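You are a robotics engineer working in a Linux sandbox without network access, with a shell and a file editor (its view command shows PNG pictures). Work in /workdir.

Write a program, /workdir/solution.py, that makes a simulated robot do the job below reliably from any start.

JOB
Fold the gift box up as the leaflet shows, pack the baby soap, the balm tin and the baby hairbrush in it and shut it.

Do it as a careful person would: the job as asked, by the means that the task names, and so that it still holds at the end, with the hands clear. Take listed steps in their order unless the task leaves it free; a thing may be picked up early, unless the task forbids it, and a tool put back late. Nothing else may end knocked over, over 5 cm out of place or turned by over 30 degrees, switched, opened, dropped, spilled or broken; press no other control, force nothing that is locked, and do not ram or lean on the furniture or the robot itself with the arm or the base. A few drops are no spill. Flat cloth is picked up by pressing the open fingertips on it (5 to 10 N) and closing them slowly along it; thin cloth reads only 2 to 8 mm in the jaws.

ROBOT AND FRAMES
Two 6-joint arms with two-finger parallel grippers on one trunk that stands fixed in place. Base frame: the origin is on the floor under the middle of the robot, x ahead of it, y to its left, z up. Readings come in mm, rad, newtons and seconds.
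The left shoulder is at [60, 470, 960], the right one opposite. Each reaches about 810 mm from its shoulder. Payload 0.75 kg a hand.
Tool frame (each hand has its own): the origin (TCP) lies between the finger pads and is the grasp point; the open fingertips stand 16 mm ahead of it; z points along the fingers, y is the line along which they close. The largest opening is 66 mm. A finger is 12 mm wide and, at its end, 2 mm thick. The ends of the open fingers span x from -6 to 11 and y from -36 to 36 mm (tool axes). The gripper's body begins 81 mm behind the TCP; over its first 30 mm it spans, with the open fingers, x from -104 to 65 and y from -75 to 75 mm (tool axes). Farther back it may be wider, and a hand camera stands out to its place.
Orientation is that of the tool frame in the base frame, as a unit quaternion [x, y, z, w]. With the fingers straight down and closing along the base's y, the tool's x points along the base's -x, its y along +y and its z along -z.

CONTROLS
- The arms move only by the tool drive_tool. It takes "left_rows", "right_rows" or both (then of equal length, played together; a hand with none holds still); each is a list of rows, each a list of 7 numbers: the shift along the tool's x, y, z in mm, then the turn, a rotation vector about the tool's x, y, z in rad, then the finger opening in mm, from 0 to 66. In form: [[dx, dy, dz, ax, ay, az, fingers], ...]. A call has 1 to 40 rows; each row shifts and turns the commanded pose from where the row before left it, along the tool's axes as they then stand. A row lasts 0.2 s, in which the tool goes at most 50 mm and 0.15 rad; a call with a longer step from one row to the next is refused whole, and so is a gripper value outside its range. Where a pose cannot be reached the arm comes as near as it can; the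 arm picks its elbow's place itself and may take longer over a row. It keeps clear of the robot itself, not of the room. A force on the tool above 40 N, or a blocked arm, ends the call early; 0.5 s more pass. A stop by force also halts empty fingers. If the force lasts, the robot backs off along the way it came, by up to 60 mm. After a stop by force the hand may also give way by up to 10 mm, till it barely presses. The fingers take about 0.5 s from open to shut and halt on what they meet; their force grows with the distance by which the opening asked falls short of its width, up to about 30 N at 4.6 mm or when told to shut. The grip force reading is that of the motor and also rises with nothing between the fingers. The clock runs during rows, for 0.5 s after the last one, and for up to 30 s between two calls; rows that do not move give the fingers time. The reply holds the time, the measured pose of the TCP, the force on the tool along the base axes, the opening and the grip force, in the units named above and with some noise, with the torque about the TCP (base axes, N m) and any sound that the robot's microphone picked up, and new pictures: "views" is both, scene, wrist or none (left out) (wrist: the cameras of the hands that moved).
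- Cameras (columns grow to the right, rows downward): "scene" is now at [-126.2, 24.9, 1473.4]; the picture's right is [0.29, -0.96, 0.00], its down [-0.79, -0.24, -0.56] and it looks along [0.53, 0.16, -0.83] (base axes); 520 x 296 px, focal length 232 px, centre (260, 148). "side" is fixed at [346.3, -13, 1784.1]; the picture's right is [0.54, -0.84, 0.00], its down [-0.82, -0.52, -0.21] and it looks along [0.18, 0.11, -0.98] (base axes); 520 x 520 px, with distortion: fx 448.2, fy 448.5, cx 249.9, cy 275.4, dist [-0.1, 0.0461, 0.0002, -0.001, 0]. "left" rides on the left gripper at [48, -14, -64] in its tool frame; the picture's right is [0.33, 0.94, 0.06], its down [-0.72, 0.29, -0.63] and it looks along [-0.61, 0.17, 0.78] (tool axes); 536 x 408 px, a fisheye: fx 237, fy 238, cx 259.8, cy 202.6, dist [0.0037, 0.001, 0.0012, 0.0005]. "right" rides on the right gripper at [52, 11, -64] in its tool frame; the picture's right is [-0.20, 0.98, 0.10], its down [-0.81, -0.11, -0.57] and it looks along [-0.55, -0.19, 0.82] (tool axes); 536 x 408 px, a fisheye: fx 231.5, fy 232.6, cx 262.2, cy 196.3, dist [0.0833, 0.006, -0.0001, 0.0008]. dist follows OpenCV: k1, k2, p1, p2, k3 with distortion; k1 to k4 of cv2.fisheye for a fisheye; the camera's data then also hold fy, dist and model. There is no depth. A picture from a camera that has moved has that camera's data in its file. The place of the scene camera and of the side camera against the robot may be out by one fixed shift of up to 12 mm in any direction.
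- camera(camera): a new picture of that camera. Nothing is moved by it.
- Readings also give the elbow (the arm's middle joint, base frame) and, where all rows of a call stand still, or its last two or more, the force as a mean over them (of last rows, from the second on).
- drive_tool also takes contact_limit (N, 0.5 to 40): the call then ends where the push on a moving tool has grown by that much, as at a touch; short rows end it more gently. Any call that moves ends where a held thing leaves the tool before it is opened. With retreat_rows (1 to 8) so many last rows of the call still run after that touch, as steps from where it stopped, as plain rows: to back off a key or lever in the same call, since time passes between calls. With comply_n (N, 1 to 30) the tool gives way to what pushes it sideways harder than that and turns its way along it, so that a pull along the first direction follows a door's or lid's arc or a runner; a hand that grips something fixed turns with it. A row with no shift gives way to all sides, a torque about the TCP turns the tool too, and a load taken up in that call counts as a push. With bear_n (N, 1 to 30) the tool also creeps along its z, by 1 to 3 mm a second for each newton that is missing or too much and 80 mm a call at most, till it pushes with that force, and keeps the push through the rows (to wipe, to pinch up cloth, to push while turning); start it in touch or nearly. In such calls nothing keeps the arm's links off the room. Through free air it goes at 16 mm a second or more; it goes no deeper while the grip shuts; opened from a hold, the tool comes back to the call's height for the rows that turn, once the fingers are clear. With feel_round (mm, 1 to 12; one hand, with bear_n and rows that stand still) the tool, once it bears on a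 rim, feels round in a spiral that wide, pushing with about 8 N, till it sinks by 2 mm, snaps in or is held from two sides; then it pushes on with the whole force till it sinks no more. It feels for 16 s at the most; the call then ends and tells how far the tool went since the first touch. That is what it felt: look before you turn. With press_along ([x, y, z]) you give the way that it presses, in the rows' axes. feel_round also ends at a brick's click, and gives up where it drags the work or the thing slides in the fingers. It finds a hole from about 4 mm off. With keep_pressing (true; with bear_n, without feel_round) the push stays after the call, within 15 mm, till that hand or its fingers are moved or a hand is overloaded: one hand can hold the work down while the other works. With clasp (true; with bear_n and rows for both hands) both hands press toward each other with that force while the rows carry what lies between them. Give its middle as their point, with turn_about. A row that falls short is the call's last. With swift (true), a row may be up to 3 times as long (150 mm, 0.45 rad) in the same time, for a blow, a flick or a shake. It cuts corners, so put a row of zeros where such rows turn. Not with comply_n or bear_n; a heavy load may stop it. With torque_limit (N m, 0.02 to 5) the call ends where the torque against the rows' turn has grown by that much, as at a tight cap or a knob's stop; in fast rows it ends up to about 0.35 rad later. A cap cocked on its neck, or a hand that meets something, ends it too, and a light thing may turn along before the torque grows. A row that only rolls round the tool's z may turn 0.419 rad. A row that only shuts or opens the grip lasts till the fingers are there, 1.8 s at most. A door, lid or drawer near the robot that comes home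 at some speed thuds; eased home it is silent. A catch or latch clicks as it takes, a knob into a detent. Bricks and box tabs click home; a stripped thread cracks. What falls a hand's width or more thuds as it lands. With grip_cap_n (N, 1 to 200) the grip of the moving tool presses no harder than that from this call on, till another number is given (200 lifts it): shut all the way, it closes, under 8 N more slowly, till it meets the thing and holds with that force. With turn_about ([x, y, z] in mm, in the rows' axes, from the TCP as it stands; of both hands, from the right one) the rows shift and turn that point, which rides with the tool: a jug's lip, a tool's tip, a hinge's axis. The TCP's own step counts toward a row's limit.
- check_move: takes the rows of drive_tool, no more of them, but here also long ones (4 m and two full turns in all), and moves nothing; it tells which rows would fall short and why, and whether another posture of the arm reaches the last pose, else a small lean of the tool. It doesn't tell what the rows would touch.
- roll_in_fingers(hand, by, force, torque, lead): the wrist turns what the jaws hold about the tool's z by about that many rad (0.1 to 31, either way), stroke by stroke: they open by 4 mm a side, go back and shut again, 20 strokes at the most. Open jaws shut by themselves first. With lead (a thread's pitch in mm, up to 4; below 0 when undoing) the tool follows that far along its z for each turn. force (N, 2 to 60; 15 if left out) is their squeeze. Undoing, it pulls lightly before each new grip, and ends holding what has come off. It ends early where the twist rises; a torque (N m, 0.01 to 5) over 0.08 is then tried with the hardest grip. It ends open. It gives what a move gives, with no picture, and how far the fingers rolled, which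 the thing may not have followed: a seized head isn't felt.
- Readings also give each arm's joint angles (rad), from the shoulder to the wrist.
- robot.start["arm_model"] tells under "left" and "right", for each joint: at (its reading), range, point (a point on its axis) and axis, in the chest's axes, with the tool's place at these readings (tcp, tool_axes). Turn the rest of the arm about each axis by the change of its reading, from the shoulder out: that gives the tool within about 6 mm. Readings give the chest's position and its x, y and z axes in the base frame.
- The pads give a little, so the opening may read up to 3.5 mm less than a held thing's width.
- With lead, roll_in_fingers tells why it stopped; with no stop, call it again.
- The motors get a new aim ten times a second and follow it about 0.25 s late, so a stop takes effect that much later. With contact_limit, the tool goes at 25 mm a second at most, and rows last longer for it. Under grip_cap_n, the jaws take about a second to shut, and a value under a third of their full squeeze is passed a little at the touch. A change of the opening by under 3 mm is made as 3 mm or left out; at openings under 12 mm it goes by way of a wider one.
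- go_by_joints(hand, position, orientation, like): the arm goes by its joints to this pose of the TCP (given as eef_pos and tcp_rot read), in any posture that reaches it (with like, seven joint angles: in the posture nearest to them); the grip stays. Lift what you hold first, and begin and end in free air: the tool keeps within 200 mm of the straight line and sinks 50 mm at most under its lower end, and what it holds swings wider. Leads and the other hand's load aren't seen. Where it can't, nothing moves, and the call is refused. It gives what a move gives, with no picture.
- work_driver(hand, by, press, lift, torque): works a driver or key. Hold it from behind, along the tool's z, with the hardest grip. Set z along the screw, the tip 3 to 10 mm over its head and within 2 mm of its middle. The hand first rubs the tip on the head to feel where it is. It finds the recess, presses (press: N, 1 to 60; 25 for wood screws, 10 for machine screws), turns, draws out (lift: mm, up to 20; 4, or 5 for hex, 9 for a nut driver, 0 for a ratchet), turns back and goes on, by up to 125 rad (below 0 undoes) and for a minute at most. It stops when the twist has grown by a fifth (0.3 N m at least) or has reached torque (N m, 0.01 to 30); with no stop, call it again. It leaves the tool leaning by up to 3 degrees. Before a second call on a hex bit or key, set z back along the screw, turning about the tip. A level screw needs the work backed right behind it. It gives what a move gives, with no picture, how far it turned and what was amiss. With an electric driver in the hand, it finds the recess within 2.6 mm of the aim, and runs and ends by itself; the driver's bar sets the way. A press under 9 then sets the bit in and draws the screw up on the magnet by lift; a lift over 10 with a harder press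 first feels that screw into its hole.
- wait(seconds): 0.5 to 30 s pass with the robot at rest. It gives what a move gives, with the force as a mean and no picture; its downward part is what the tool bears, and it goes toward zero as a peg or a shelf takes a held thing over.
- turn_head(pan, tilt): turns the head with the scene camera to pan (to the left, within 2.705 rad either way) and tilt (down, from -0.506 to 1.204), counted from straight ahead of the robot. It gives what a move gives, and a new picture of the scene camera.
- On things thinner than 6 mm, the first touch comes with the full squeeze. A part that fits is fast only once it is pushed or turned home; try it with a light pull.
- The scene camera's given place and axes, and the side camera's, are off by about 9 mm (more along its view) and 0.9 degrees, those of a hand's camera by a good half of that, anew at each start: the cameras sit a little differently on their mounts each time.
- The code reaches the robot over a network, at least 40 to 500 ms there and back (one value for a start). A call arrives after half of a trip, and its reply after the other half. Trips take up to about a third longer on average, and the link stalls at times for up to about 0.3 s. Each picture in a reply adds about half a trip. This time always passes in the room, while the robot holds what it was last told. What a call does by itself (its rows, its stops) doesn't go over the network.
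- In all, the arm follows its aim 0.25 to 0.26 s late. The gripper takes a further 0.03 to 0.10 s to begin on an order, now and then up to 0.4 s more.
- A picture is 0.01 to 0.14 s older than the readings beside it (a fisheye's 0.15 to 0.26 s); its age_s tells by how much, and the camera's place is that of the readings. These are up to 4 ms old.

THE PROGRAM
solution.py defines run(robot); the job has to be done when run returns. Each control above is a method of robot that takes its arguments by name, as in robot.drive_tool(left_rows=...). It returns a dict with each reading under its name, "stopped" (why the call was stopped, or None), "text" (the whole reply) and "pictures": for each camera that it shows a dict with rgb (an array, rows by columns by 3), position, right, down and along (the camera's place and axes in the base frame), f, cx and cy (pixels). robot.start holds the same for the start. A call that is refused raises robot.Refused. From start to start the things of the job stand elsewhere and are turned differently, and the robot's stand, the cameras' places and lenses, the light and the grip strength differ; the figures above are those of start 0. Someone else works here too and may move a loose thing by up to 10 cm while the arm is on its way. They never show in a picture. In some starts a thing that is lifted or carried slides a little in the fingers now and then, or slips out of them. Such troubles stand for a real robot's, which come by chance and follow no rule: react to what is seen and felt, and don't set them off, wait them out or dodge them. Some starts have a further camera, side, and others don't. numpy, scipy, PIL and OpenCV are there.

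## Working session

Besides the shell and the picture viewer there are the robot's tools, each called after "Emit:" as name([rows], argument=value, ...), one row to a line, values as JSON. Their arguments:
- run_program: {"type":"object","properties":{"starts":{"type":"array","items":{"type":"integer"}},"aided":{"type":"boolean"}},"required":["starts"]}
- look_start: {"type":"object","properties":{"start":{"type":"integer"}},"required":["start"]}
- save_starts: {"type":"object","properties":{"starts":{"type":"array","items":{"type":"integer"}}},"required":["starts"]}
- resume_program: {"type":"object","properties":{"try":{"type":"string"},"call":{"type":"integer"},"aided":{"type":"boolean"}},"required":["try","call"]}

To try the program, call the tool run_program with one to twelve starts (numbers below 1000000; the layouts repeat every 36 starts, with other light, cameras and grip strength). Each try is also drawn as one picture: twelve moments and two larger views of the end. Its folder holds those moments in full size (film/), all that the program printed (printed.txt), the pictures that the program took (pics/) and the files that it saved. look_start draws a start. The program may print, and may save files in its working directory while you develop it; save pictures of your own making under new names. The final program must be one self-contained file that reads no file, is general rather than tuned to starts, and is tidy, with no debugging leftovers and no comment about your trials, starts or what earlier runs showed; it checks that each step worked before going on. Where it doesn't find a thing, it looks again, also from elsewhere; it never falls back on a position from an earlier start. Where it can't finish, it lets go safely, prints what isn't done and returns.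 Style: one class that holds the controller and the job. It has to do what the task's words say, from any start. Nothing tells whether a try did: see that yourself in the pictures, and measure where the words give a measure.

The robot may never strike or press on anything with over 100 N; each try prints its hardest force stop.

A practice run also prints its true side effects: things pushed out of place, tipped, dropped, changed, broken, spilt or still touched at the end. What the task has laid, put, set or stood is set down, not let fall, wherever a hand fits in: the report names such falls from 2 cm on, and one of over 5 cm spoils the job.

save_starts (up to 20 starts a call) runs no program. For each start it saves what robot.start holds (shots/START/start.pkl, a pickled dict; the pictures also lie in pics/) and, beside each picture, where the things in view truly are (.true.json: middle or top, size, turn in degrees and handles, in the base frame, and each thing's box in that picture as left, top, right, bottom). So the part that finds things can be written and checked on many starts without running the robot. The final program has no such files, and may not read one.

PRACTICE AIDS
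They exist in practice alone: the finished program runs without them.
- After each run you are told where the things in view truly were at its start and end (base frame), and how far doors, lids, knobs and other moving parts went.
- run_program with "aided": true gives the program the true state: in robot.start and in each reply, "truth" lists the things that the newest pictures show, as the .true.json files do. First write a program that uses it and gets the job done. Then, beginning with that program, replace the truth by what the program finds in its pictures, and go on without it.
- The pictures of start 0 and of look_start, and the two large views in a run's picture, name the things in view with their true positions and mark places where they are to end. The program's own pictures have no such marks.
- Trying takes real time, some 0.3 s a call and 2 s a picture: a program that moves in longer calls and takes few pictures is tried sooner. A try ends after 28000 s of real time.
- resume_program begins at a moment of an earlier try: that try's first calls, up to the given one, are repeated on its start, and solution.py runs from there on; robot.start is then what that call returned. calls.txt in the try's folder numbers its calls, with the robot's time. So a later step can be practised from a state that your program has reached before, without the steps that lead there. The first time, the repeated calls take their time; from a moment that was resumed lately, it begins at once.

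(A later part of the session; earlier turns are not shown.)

```bash
cd /workdir; ls; ls runs | tail -30; wc -l src/*.py
```

```text
cal.py
dev.py
dev2.py
dry.py
e1.py
e10.py
e11.py
e12.py
e2.py
e3.py
e4.py
e5.py
e6.py
e7.py
e8.py
e9.py
ed.py
fl.sh
kin.py
lib0.py
mk.sh
mk2.sh
mkf.sh
out.txt
pics
pr.sh
runs
sh1.sh
shots
show.py
solution.py
src
src_lift_baseline
src_run107
src_run108
src_run112
src_run113
src_run114
start0
tmp
vis.py
x.py
x0.py
x2.py
xr.py
113_start265
113_start266
113_start268
113_start272
113_start279
113_start285
114_start288
114_start290
114_start293
114_start294
114_start296
114_start301
114_start302
114_start306
114_start310
114_start314
114_start315
114_start319
115_start288
115_start289
115_start290
115_start292
115_start296
115_start298
115_start299
115_start301
115_start313
115_start315
115_start316
115_start322
   290 src/a_geom.py
    77 src/aid.py
   269 src/b_pix.py
   305 src/c_ctrl.py
   312 src/d_see.py
   407 src/e_fold.py
   130 src/f_slide.py
   233 src/g_pack.py
   168 src/h_job.py
  2191 total
```

```bash
cd /workdir; cat runs/115_start296/out.txt | cut -c1-220 | head -120; ls runs/115_start296 runs/115_start296/pics | head -80
```

```text
34 cal 406,376,739,14 err 4,3,-1 -0.2,-0.0,0.2,-0.7,-1.5,0.6 -1,0,1 -0.6,-0.0,0.1,2.7,-1.7,1.2 3,-1,-1 cpu 3
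41 see soap 354,23,304 0.84 err 2,0,-1
47 see tin 362,-58,0 0.72 err 3,-2
53 see brush 488,50,38 0.74 err 3,-1,1
57 see tin 362,-58,0 0.72 err 3,-2
72 see tin 402,-322,0 0.43 err 3,6
72 laid tin 402,-322,0
78 see soap 354,22,304 0.77 err 1,-1,-1
Setback: the soap is not in the hand
97 see soap 333,91,304 0.86 err 1,-1,1
101 see brush 496,54,38 0.49 err 11,2,1
   ! 116 heard: thud
120 see brush None 0.32 
Setback: the brush is not seen where it was laid
131 see brush None 0.00 
Setback: no brush is seen at [244. 464.]
138 see brush None 0.36 
Setback: no brush is seen at [ 476. -372.]
144 see brush None 0.36 
Setback: no brush is seen at [ 756. -372.]
151 see brush None 0.00 
Setback: no brush is seen at [406. 376.]
157 see brush None 0.36 
Setback: no brush is seen at [ 330. -120.]
163 see brush None 0.00 
Setback: no brush is seen at [330. 120.]
170 see brush None 0.36 
Setback: no brush is seen at [ 330. -360.]
177 see brush None 0.00 
Setback: no brush is seen at [330. 360.]
184 see brush None 0.46 
Setback: no brush is seen at [ 560. -120.]
191 see brush None 0.35 
Setback: no brush is seen at [560. 120.]
198 see brush None 0.34 
Setback: no brush is seen at [ 560. -360.]
205 see brush None 0.29 
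Setback: no brush is seen at [560. 360.]
211 see brush None 0.00 
Setback: no brush is seen at [244. 464.]
217 see brush None 0.36 
Setback: no brush is seen at [ 476. -372.]
223 see brush None 0.43 
Setback: no brush is seen at [ 756. -372.]
230 see brush None 0.00 
Setback: no brush is seen at [406. 376.]
236 see brush None 0.28 
Setback: no brush is seen at [ 330. -120.]
242 see brush None 0.00 
Setback: no brush is seen at [330. 120.]
249 see brush None 0.38 
Setback: no brush is seen at [ 330. -360.]
256 see brush None 0.00 
Setback: no brush is seen at [330. 360.]
262 see brush None 0.34 
Setback: no brush is seen at [ 560. -120.]
269 see brush None 0.27 
Setback: no brush is seen at [560. 120.]
276 see brush None 0.36 
Setback: no brush is seen at [ 560. -360.]
283 see brush None 0.00 
Setback: no brush is seen at [560. 360.]
289 see brush None 0.26 
Setback: no brush is seen at [244. 464.]
296 see brush None 0.40 
Setback: no brush is seen at [ 476. -372.]
302 see brush None 0.36 
Setback: no brush is seen at [ 756. -372.]
309 see brush None 0.00 
Setback: no brush is seen at [406. 376.]
316 see brush None 0.39 
Setback: no brush is seen at [ 330. -120.]
322 see brush None 0.31 
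Setback: no brush is seen at [330. 120.]
328 see brush None 0.33 
Setback: no brush is seen at [ 330. -360.]
335 see brush None 0.00 
Setback: no brush is seen at [330. 360.]
342 see brush None 0.41 
Setback: no brush is seen at [ 560. -120.]
349 see brush None 0.42 
Setback: no brush is seen at [560. 120.]
356 see brush None 0.33 
Setback: no brush is seen at [ 560. -360.]
363 see brush None 0.00 
Setback: no brush is seen at [560. 360.]
Setback: the brush is not to be found
376 see brush None 0.36 
Setback: no brush is seen at [ 476. -372.]
382 see brush None 0.36 
Setback: no brush is seen at [ 756. -372.]
388 see brush None 0.34 
Setback: no brush is seen at [ 644. -312.]
395 see brush None 0.00 
Setback: no brush is seen at [406. 376.]
401 see brush None 0.36 
Setback: no brush is seen at [ 330. -120.]
407 see brush None 0.00 
Setback: no brush is seen at [330. 120.]
414 see brush None 0.39 
Setback: no brush is seen at [ 330. -360.]
421 see brush None 0.00 
Setback: no brush is seen at [330. 360.]
428 see brush None 0.47 
Setback: no brush is seen at [ 560. -120.]
435 see brush None 0.37 
Setback: no brush is seen at [560. 120.]
442 see brush None 0.34 
Setback: no brush is seen at [ 560. -360.]
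449 see brush None 0.25 
Setback: no brush is seen at [560. 360.]
456 see brush None 0.34 
Setback: no brush is seen at [ 476. -372.]
462 see brush None 0.42 
Setback: no brush is seen at [ 756. -372.]
468 see brush None 0.46 
Setback: no brush is seen at [ 644. -312.]
475 see brush None 0.00 
Setback: no brush is seen at [406. 376.]
481 see brush None 0.30 
runs/115_start296:
calls.txt
film
film.png
log.pkl
out.txt
pics
printed.txt
solution.py

runs/115_start296/pics:
000_left.json
000_left.png
000_right.json
000_right.png
000_scene.json
000_scene.png
000_side.json
000_side.png
002_scene.json
002_scene.png
004_scene.json
004_scene.png
006_scene.json
006_scene.png
010_left.json
010_left.png
014_left.json
014_left.png
018_left.json
018_left.png
022_left.json
022_left.png
028_right.json
028_right.png
032_right.json
032_right.png
035_right.json
035_right.png
039_right.json
039_right.png
043_scene.json
043_scene.png
045_scene.json
045_scene.png
047_scene.json
047_scene.png
051_left.json
051_left.png
055_scene.json
055_scene.png
059_left.json
059_left.png
063_scene.json
063_scene.png
067_left.json
067_left.png
072_right.json
072_right.png
090_right.json
090_right.png
094_scene.json
094_scene.png
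097_right.json
097_right.png
1003_right.json
1003_right.png
1009_right.json
1009_right.png
1016_right.json
1016_right.png
1023_left.json
1023_left.png
1029_left.json
1029_left.png
1035_left.json
1035_left.png
1042_right.json
1042_right.png
1049_left.json
```

```bash
cd /workdir; cat src/d_see.py
```

```text
    # ---- Fitting the box and the arms to pictures

    def snap(self, name):
        self.reading = self.robot.wait(seconds=0.5)
        return self.view_of(name, self.robot.camera(camera=name)["pictures"][name])

    def view_of(self, name, picture):
        joints = self.joints(name) if name in ARMS else None
        if name not in self.bracket:
            tcp, rot = forward(name, joints)[:2] if name in ARMS else (WORK_PLACE - TIP, np.eye(3))
            axes, self.lens[name] = camera_axes(picture), {key: value for key, value in picture.items() if key != "rgb"}
            self.bracket[name] = (tcp + rot @ TIP - picture["position"]) @ axes, rot.T @ axes
        return self.without_hand(View(name, picture, joints, np.zeros(6), *find_features(picture)))

    def without_hand(self, view):
        if view.name not in self.blind:
            return view
        rims, dots = (found[sample(self.blind[view.name], found) == 0] for found in (view.rims, view.dots))
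        return view._replace(rims=rims, dots=dots)

    def without_slots(self, view):
        """The table, seen through the slots in the floor, looks like a dotted edge."""
        slots = self.pixels(view, self.pose[:3] + SLOTS @ spin(Z, self.pose[3]).T)
        return view._replace(dots=view.dots[cdist(view.dots, slots).min(1) > 6])

    def eye(self, view):
        """The true place and axes of the camera that took a view."""
        pivot, rot = self.fingertips(view.name, view.joints) if view.name in ARMS else (WORK_PLACE, np.eye(3))
        (ahead, turned), error = self.bracket[view.name], self.mount[view.name] + view.nudge
        axes = rot @ turned @ Rotation.from_rotvec(error[3:]).as_matrix()
        return pivot - axes @ (ahead + error[:3]), axes

    def pixels(self, view, points):
        place, axes = self.eye(view)
        return to_pixels(view.picture, (points - place) @ axes)

    def find_fingers(self, arm, views):
        """What is dark in all of a hand's views is the hand, and tells where the camera sits against the fingers."""
        light = np.percentile([view.picture["rgb"].max(2) for view in views], 80, axis=0)
        light = cv2.GaussianBlur(light, (0, 0), 0.7)
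        dark = cv2.morphologyEx(np.uint8(light < 62), cv2.MORPH_OPEN, disc(3))
        rims, picture, (ahead, axes) = find_rims(dark, light), views[0].picture, self.bracket[arm]
        self.blind[arm] = cv2.dilate(cv2.morphologyEx(dark, cv2.MORPH_CLOSE, disc(31)), disc(13))
        for gate in (50, 35, 20, 10, 6, 4, 4):
            points, normals = finger_outline(picture, TIP - axes @ (ahead + self.mount[arm][:3]), axes)

            def seen(shift):
                return to_pixels(picture, (points - TIP) @ axes + ahead + shift)

            tree = cKDTree(rims * [1, 1, 2 * gate, 2 * gate])
            gap, near = tree.query(np.c_[seen(self.mount[arm][:3]), 2 * gate * normals])
            self.mount[arm][:3] = least_squares(
                lambda shift: np.r_[((seen(shift) - rims[near, :2]) * normals).sum(1)[gap < gate], shift / 10],
                self.mount[arm][:3], loss="cauchy", f_scale=gate / 5).x
        return (gap < gate).mean()

    def match(self, views, gate):
        ends = edge_ends(self.pose, self.angles)
        return [match_card(view, *self.eye(view), ends, gate) for view in views]

    def misses(self, views, matches):
        ends = edge_ends(self.pose, self.angles)
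        return np.concatenate([off_edges(view, *self.eye(view), ends[:, edges], rays)
                               for view, (rays, edges) in zip(views, matches)])

    def support(self, views, gate=3.0):
        """How many rims and dots the card explains as it is believed to be."""
        return np.exp(-2 * (self.misses(views, self.match(views, gate)) / gate) ** 2).sum()

    def fit(self, views, unknowns, gates):
        """Gauss-Newton steps with narrowing gates. An unknown is its holder and key, its expected value and its spread."""
        count = len(unknowns)
        unknowns = unknowns + [(view.nudge, k, 0, NUDGE[k]) for view in views for k in range(6)]
        for gate in gates:
            matches = self.match(views, gate)
            misses, slopes = self.misses(views, matches), []
            for together in [[unknown] for unknown in unknowns[:count]] + [unknowns[count + k::6] for k in range(6)]:
                for holder, key, _, spread in together:
                    holder[key] += spread / 1000
                slopes.append(1000 * (self.misses(views, matches) - misses))
                for holder, key, _, spread in together:
                    holder[key] -= spread / 1000
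            slopes, cuts = np.array(slopes).T, np.cumsum([len(rays) for rays, _ in matches])[:-1]
            slopes = np.hstack([slopes[:, :count], block_diag(*np.split(slopes[:, count:], cuts))])
            weighted = slopes.T / ((gate / 3) ** 2 + misses ** 2)
            strain = np.array([(holder[key] - expected) / spread for holder, key, expected, spread in unknowns])
            doubt = np.linalg.inv(weighted @ slopes + np.eye(len(unknowns)))
            for (holder, key, _, spread), step in zip(unknowns, doubt @ (weighted @ misses + strain)):
                holder[key] -= spread * step
        return np.sqrt(np.diag(doubt))[:count] * [unknown[3] for unknown in unknowns[:count]]

    def pose_unknowns(self, spread, height=0.01):
        return [(self.pose, k, self.pose[k], s) for k, s in enumerate((spread, spread, height, spread / 200))]

    def arm_unknowns(self):
        unknowns = [(self.mount["scene"], k, 0, s) for k, s in enumerate((15, 15, 15, 0.015, 0.015, 0.015))]
        for arm in ARMS:
            unknowns += [(self.offsets[arm], k, 0, np.radians(s)) for k, s in enumerate((1, 0.6, 0.6, 3, 3, 4))]
            unknowns += [(self.shift[arm], k, 0, s) for k, s in enumerate((12, 4, 3))]
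            unknowns += [(self.mount[arm], k, 0, 0.008) for k in (3, 4, 5)]
        return unknowns

    # ---- Finding things on the table

    def from_above(self, view, image, grid):
        """An image of a view as it lies on a level grid."""
        pixels = np.float32(self.pixels(view, grid))
        return cv2.remap(image, pixels[..., 0], pixels[..., 1], cv2.INTER_LINEAR)

    def find_box(self, view, *guesses):
        """Search the table for the box's outline as the head sees it, folded as believed or as one of the guesses."""
        middle, found = np.array([450, 150, self.pose[2]]), []
        grid = level_grid(middle, (420, 780), 4)
        card = self.from_above(view, view.card, grid)
        for yaw, guess in product(np.radians(np.arange(-80, 81, 5)), ({}, *guesses)):
            cover, _ = draw_card(view.picture, *self.eye(view), edge_ends([*middle, yaw], self.angles | guess))
            shape = self.from_above(view, np.float32(cover), grid)
            _, score, _, at = cv2.minMaxLoc(cv2.filter2D(card, -1, shape, borderType=cv2.BORDER_CONSTANT))
            trust = 0.8 if (guesses or self.rolled()) and abs(yaw - self.pose[3]) > 0.4 else 1.0
            found.append((trust * score, shape.sum(), self.angles | guess, *grid[at[::-1]][:2], yaw))
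        score, area, self.angles, *self.pose[[0, 1, 3]] = max(found, key=lambda f: f[0])
        self.fit([view], self.pose_unknowns(30), (8, 5, 3, 2, 2))
        return score / area

    def find_table(self, view):
        """The near and side edges of the table: round the box and round the largest stretch that shows no edges."""
        light = np.log(np.float32(view.picture["rgb"]) + 20)
        edges = np.linalg.norm(cv2.GaussianBlur(light, (0, 0), 1) - cv2.GaussianBlur(light, (0, 0), 2), axis=2)
        grid = level_grid(np.array([400, 0, self.pose[2]]), (180, 620), 4)
        calm = np.uint8(self.from_above(view, cv2.GaussianBlur(edges, (0, 0), 1.2) + (view.card >= 0), grid) < 0.026)
        _, parts = cv2.connectedComponents(cv2.erode(calm, disc(11), borderValue=0))
        largest = np.bincount(parts[(parts > 0) & (abs(grid[..., 1]) < 400)]).argmax()
        card = edge_ends(self.pose, self.angles)[0]
        bare = grid[cv2.dilate(np.uint8(parts == largest), disc(19)) > 0]
        sides = ConvexHull(np.vstack([bare, card - 15 * unit(card - self.pose[:3])])[:, :2]).equations
        self.table = sides[sides[:, 0] < 0.35]

    def on_table(self, points):
        """How far within the table's outline points are."""
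        return -(points[..., :2] @ self.table[:, :2].T + self.table[:, 2]).max(-1)

    def find_leaflet(self, view):
        """Where the leaflet stands, from the two large green drawings that are side by side at its foot."""
        place, axes = self.eye(view)
        cover, _ = draw_card(view.picture, place, axes, edge_ends(self.pose, self.angles))
        count, parts = cv2.connectedComponents(np.uint8((view.card > 0) & (cv2.dilate(cover, disc(7)) == 0)))
        rays = [to_rays(view.picture, np.argwhere(parts == k)[:, ::-1]) @ axes.T for k in range(1, count)]
        patches = [place + r * (self.pose[2] + 42 - place[2]) / r[:, 2:] for r in rays]
        patches = sorted((p for p in patches if np.linalg.norm(p[0] - self.pose[:3]) < 800), key=len)[-2:]
        if len(patches) == 2:
            middle, across = (patches[0].mean(0) + patches[1].mean(0)) / 2, patches[0].mean(0) - patches[1].mean(0)
            back = unit(np.cross(Z, across) * (np.cross(Z, across) @ (middle - place)))
            grid = np.array(list(product((0, 50, 100, 150, 190), np.linspace(-230, 230, 22), np.linspace(0, 270, 13))))
            grid = grid[grid @ [1, 0, 0.5] <= 190]            # it leans back on its stand
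            self.leaflet = middle - 34 * back - 42 * Z + grid @ [back, unit(across), Z + 0.5 * back]

    def cues(self, view, name, grid, cell):
        """On a level grid: the tints against the table, what is light on the card, and the edges of both."""
        free = np.ones_like(view.card, np.uint8)
        for points in [self.leaflet] + [outline_of(thing) for other, thing in self.things.items() if other != name]:
            if len(points):
                cv2.fillConvexPoly(free, cv2.convexHull(np.int32(self.pixels(view, points) + 0.5)), 0)
        if view.name in self.blind:
            free &= cv2.erode(self.blind[view.name], disc(13)) == 0
        cover, _ = draw_card(view.picture, *self.eye(view), edge_ends(self.pose, self.angles))
        red, green, _ = cv2.split(cv2.morphologyEx(np.float32(view.picture["rgb"]), cv2.MORPH_CLOSE, disc(3)))
        light = cv2.GaussianBlur(np.clip((red - 0.55 * green - 6) / 18, 0, 1), (0, 0), 1)
        image, light, table, card = (np.float32(np.atleast_3d(self.from_above(view, layer, grid))) for layer in (
            tints(view.picture["rgb"]), light, cv2.erode(free & (light > 0.2), disc(7)), cv2.erode(free & cover, disc(3))))
        table[self.on_table(grid) < (-90 if view.name in ARMS else -50)] = 0
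        calm = table * (1.001 - card) * (1.01 - image[..., 3:])
        ground, share = (cv2.GaussianBlur(part, (0, 0), 40 / cell) + part.mean((0, 1)) / 50 for part in (image * calm, calm))
        field = np.where(card, edge_field(light, 0.015 * cell), table * edge_field(image[..., :3], 0.004 * cell))
        return (image - ground / (share[..., None] + 1e-6)) * table, light * card, field

    def sightings(self, view, name, middle, reach, cell, turns):
        """The places that look most like a thing in colour and outline, as (likeness, thing), best first."""
        grid, place = level_grid(np.r_[middle[:2], self.pose[2] + SIZES[name][2] - 1], reach, cell), self.eye(view)[0]
        image, light, field = self.cues(view, name, grid, cell)
        lightness, shape = (0.4, 0.6) if view.name in ARMS else (1, 0.5)      # a hand sees sharper, but casts shadows
        weights = np.float32([lightness, 4, 2, 0.35])
        scores, slant = [], (middle - place) / (place[2] - middle[2])
        for drawn, near in (draw_thing(name, heading, slant, cell) for heading in turns):
            body = np.clip(2 * drawn[..., 3:] - 1, 0, 1)
            colour = np.maximum(likeness(image * weights, drawn * weights, near), likeness(light, body, near) - 0.2)
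            scores.append((1 - shape) * colour + shape * outline_match(field, body))
        scores = np.array(scores)
        limit, trust = (-70, 0.8) if view.name in ARMS else (-20, 0.7)       # the table is larger than the head sees it
        best = scores.max(0) * np.interp(self.on_table(grid), (limit - 10, limit, 8, 16), (0, trust, trust, 1))
        peaks, size = np.argwhere((best == cv2.dilate(best, disc(15))) & (best > 0.25)), np.array(SIZES[name])
        return [(best[at], Thing(grid[at] - size[2] / 2 * Z, turns[scores[:, at[0], at[1]].argmax()], size))
                for at in sorted(map(tuple, peaks), key=lambda at: -best[at])[:5]]

    # ---- Looking

    def head_view(self):
        self.park_both()
        return self.snap("scene")

    def still_view(self):
        """A view of the head once the card has stopped springing back."""
        view = self.head_view()
        for _ in range(6):
            self.reading = self.robot.wait(seconds=12)
            before, view = view, self.snap("scene")
            if not cv2.erode(np.uint8(abs(view.card - before.card) > 1.5), disc(3)).any():
                break
        return view

    def in_sight(self, arm, directions):
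        """Whether directions in a tool's axes are in its camera's picture, clear of the open fingers."""
        (ahead, axes), lens = self.bracket[arm], self.lens[arm]
        eye, off = TIP - axes @ (ahead + self.mount[arm][:3]), to_pixels(lens, directions @ axes) - [lens["cx"], lens["cy"]]
        at = eye + directions * (12 - eye[0]) / np.minimum(directions[..., :1], -0.001)
        clear = (at[..., 2] > 14) | (abs(at[..., 1]) < np.interp(at[..., 2], (-55, 10), (0, 24)))
        return clear & (abs(off[..., 1]) < 182) & (np.linalg.norm(off, axis=-1) < 240)

    def outlooks(self, arm, eyes, points, weights=None):
        """Options for holding an open hand's camera at one of these (cost, place), by how many points it sees."""
        options = []
        for own, eye in eyes:
            shares = np.average(self.in_sight(arm, unit(points - eye) @ ANY_TURNS), 1, weights)
            options += [(own + cost / 2 + 20 * (1 - share), [Way(eye + rot @ EYE_TO_TIP, rot, 66.0)], None)
                        for rot, cost, share in zip(ANY_TURNS, ANY_COSTS, shares) if share > 0.3]
        return self.rate(arm, options, self.standing())

    def hand_view(self, eye, points, weights=None):
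        """A picture of points from about this place, by whichever hand suits."""
        eyes = [(np.hypot(x, y) / 12, np.add(eye, (x, y, 0))) for x, y in product((-90, -45, 0, 45), (-70, 0, 70))]
        best = [(cost + 2 * self.parked(arm), arm, option[1][0])
                for arm in ARMS for cost, option, _ in self.outlooks(arm, eyes, points, weights)[:1]]
        if not best:
            raise Setback("no hand can look there")
        _, arm, way = min(best)
        self.park(OTHER[arm])
        self.reach(arm, way)
        return self.snap(arm)

    def calibrate(self, count, heights):
        """Look at the flat box in unlike postures, to learn how the arms and cameras differ from their readings."""
        views = [self.head_view()]
        self.find_box(views[0])
        before, outline = self.pose.copy(), edge_ends(np.zeros(4), self.angles)[0]
        eyes = self.in_box(np.array(list(product((300, 390, 480), range(-150, 351, 100), self.pose[2] + np.array(heights)))))
        eyes = [(np.hypot(eye[0], eye[1] - 60) / 80, eye) for eye in eyes]
        for arm in ARMS:
            costs, _, postures = zip(*self.outlooks(arm, eyes, outline[::6]))
            costs, postures, apart, own = np.array(costs), np.vstack(postures), 3.0, []
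            for _ in range(count):
                q = postures[np.argmax(apart - costs / 6)]
                apart = np.minimum(apart, np.linalg.norm((postures - q) * [3, 3, 2, 1, 1.5, 0.7], axis=1))
                self.forget_lag(arm, np.r_[18:24])
                self.travel(arm, q, 66.0)
                self.learn_lag(arm)
                own.append(self.snap(arm))
            self.park(arm)
            self.find_fingers(arm, own)
            views += map(self.without_hand, own)
        self.find_box(self.head_view())
        if np.linalg.norm(self.pose - before) > 5:
            raise Setback("the box was moved")
        self.fit(views, self.pose_unknowns(30, 30) + self.arm_unknowns(), (80, 70, 60, 45, 30, 20, 12, 8, 5, 3, 3))
        for arm in ARMS:
            if np.median([self.support([view]) for view in views if view.name == arm]) < 40:
                raise Setback("a hand's pictures do not fit the box")

    def scan(self, views, guesses):
        """Set some hinges to the one of these guesses that explains the views best."""
        def merit(guess):
            self.angles.update(guess)
            ends = edge_ends(self.pose, self.angles)
            area = sum(view.card[draw_card(view.picture, *self.eye(view), ends)[0] > 0].sum() for view in views)
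            return self.support(views, 4) + area / 70 - firmness * sum(abs(guess[name] - before[name]) for name in guess)

        before, firmness = dict(self.angles), 0.5 if self.rolled() and ROLLED in guesses else 0.03
        self.angles.update(max(guesses, key=merit))

    def look(self, *moved):
        """Find the box, and measure its pose and its hinges, of which the named ones may be anywhere."""
        head, before = self.still_view() if "back wall" in moved else self.head_view(), self.pose.copy()
        self.find_box(head, *ROUGH_GUESSES.get(moved[:1], ()))
        poses = [before] + [self.pose.copy()] * bool(np.linalg.norm((self.pose - before) * [1, 1, 1, 200]) > 8)
        self.pose, name = poses[-1].copy(), moved[0] if moved else "left side"
        rot, shift = panel_frames(np.zeros(4), self.angles)[name]
        out, along = unit(PANELS[name].hinge), abs(PANELS[name].axis)
        crease = shift + rot @ (PANELS[name].hinge + along * np.r_[np.mean(PANELS[name].outline, 0), 0])
        points = edge_points(edge_ends(np.zeros(4), self.angles))[::14]
        weights = np.exp(-(np.linalg.norm(points - crease - 30 * out, axis=1) / 120) ** 2) + 0.05
        top = points[:, 2].max() + 35 * (len(moved) > 1 and self.angles["back wall"] > 10)
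        above = np.r_[crease[:2], max(195, top + 115)]
        close = [self.hand_view(above + by, points, weights) for by in (-80 * out, 25 * out - 60 * along)]
        self.measure([head, *close], poses, moved)
        self.find_things(head)
        self.check_contents()

    def measure(self, views, poses, moved):
        """Fit the box to views, beginning at each of these poses, and keep the best."""
        before, found = self.angles | (TRAY if self.rolled() else {}), []
        for self.pose in poses:
            self.angles = dict(before)
            self.fit(views, self.pose_unknowns(8), (20, 12, 7, 4))
            clean = [self.without_slots(view) for view in views]
            for name in moved + moved[:-1]:
                self.scan(clean, GUESSES[name])
            locked = TRAY if self.rolled() and "front wall" not in moved else {}
            free = {hinge for name in moved for hinge in GUESSES[name][0]}
            hinges = [(self.angles, name, self.angles[name], 5 if name in free else 2.5)
                      for name in sorted(free | set(self.standing()))]
            self.fit(clean, self.pose_unknowns(4) + hinges, (8, 6, 4, 3, 2))
            found.append((self.support(clean), self.pose, self.angles | locked))
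        _, self.pose, self.angles = max(found, key=lambda f: f[0])
```

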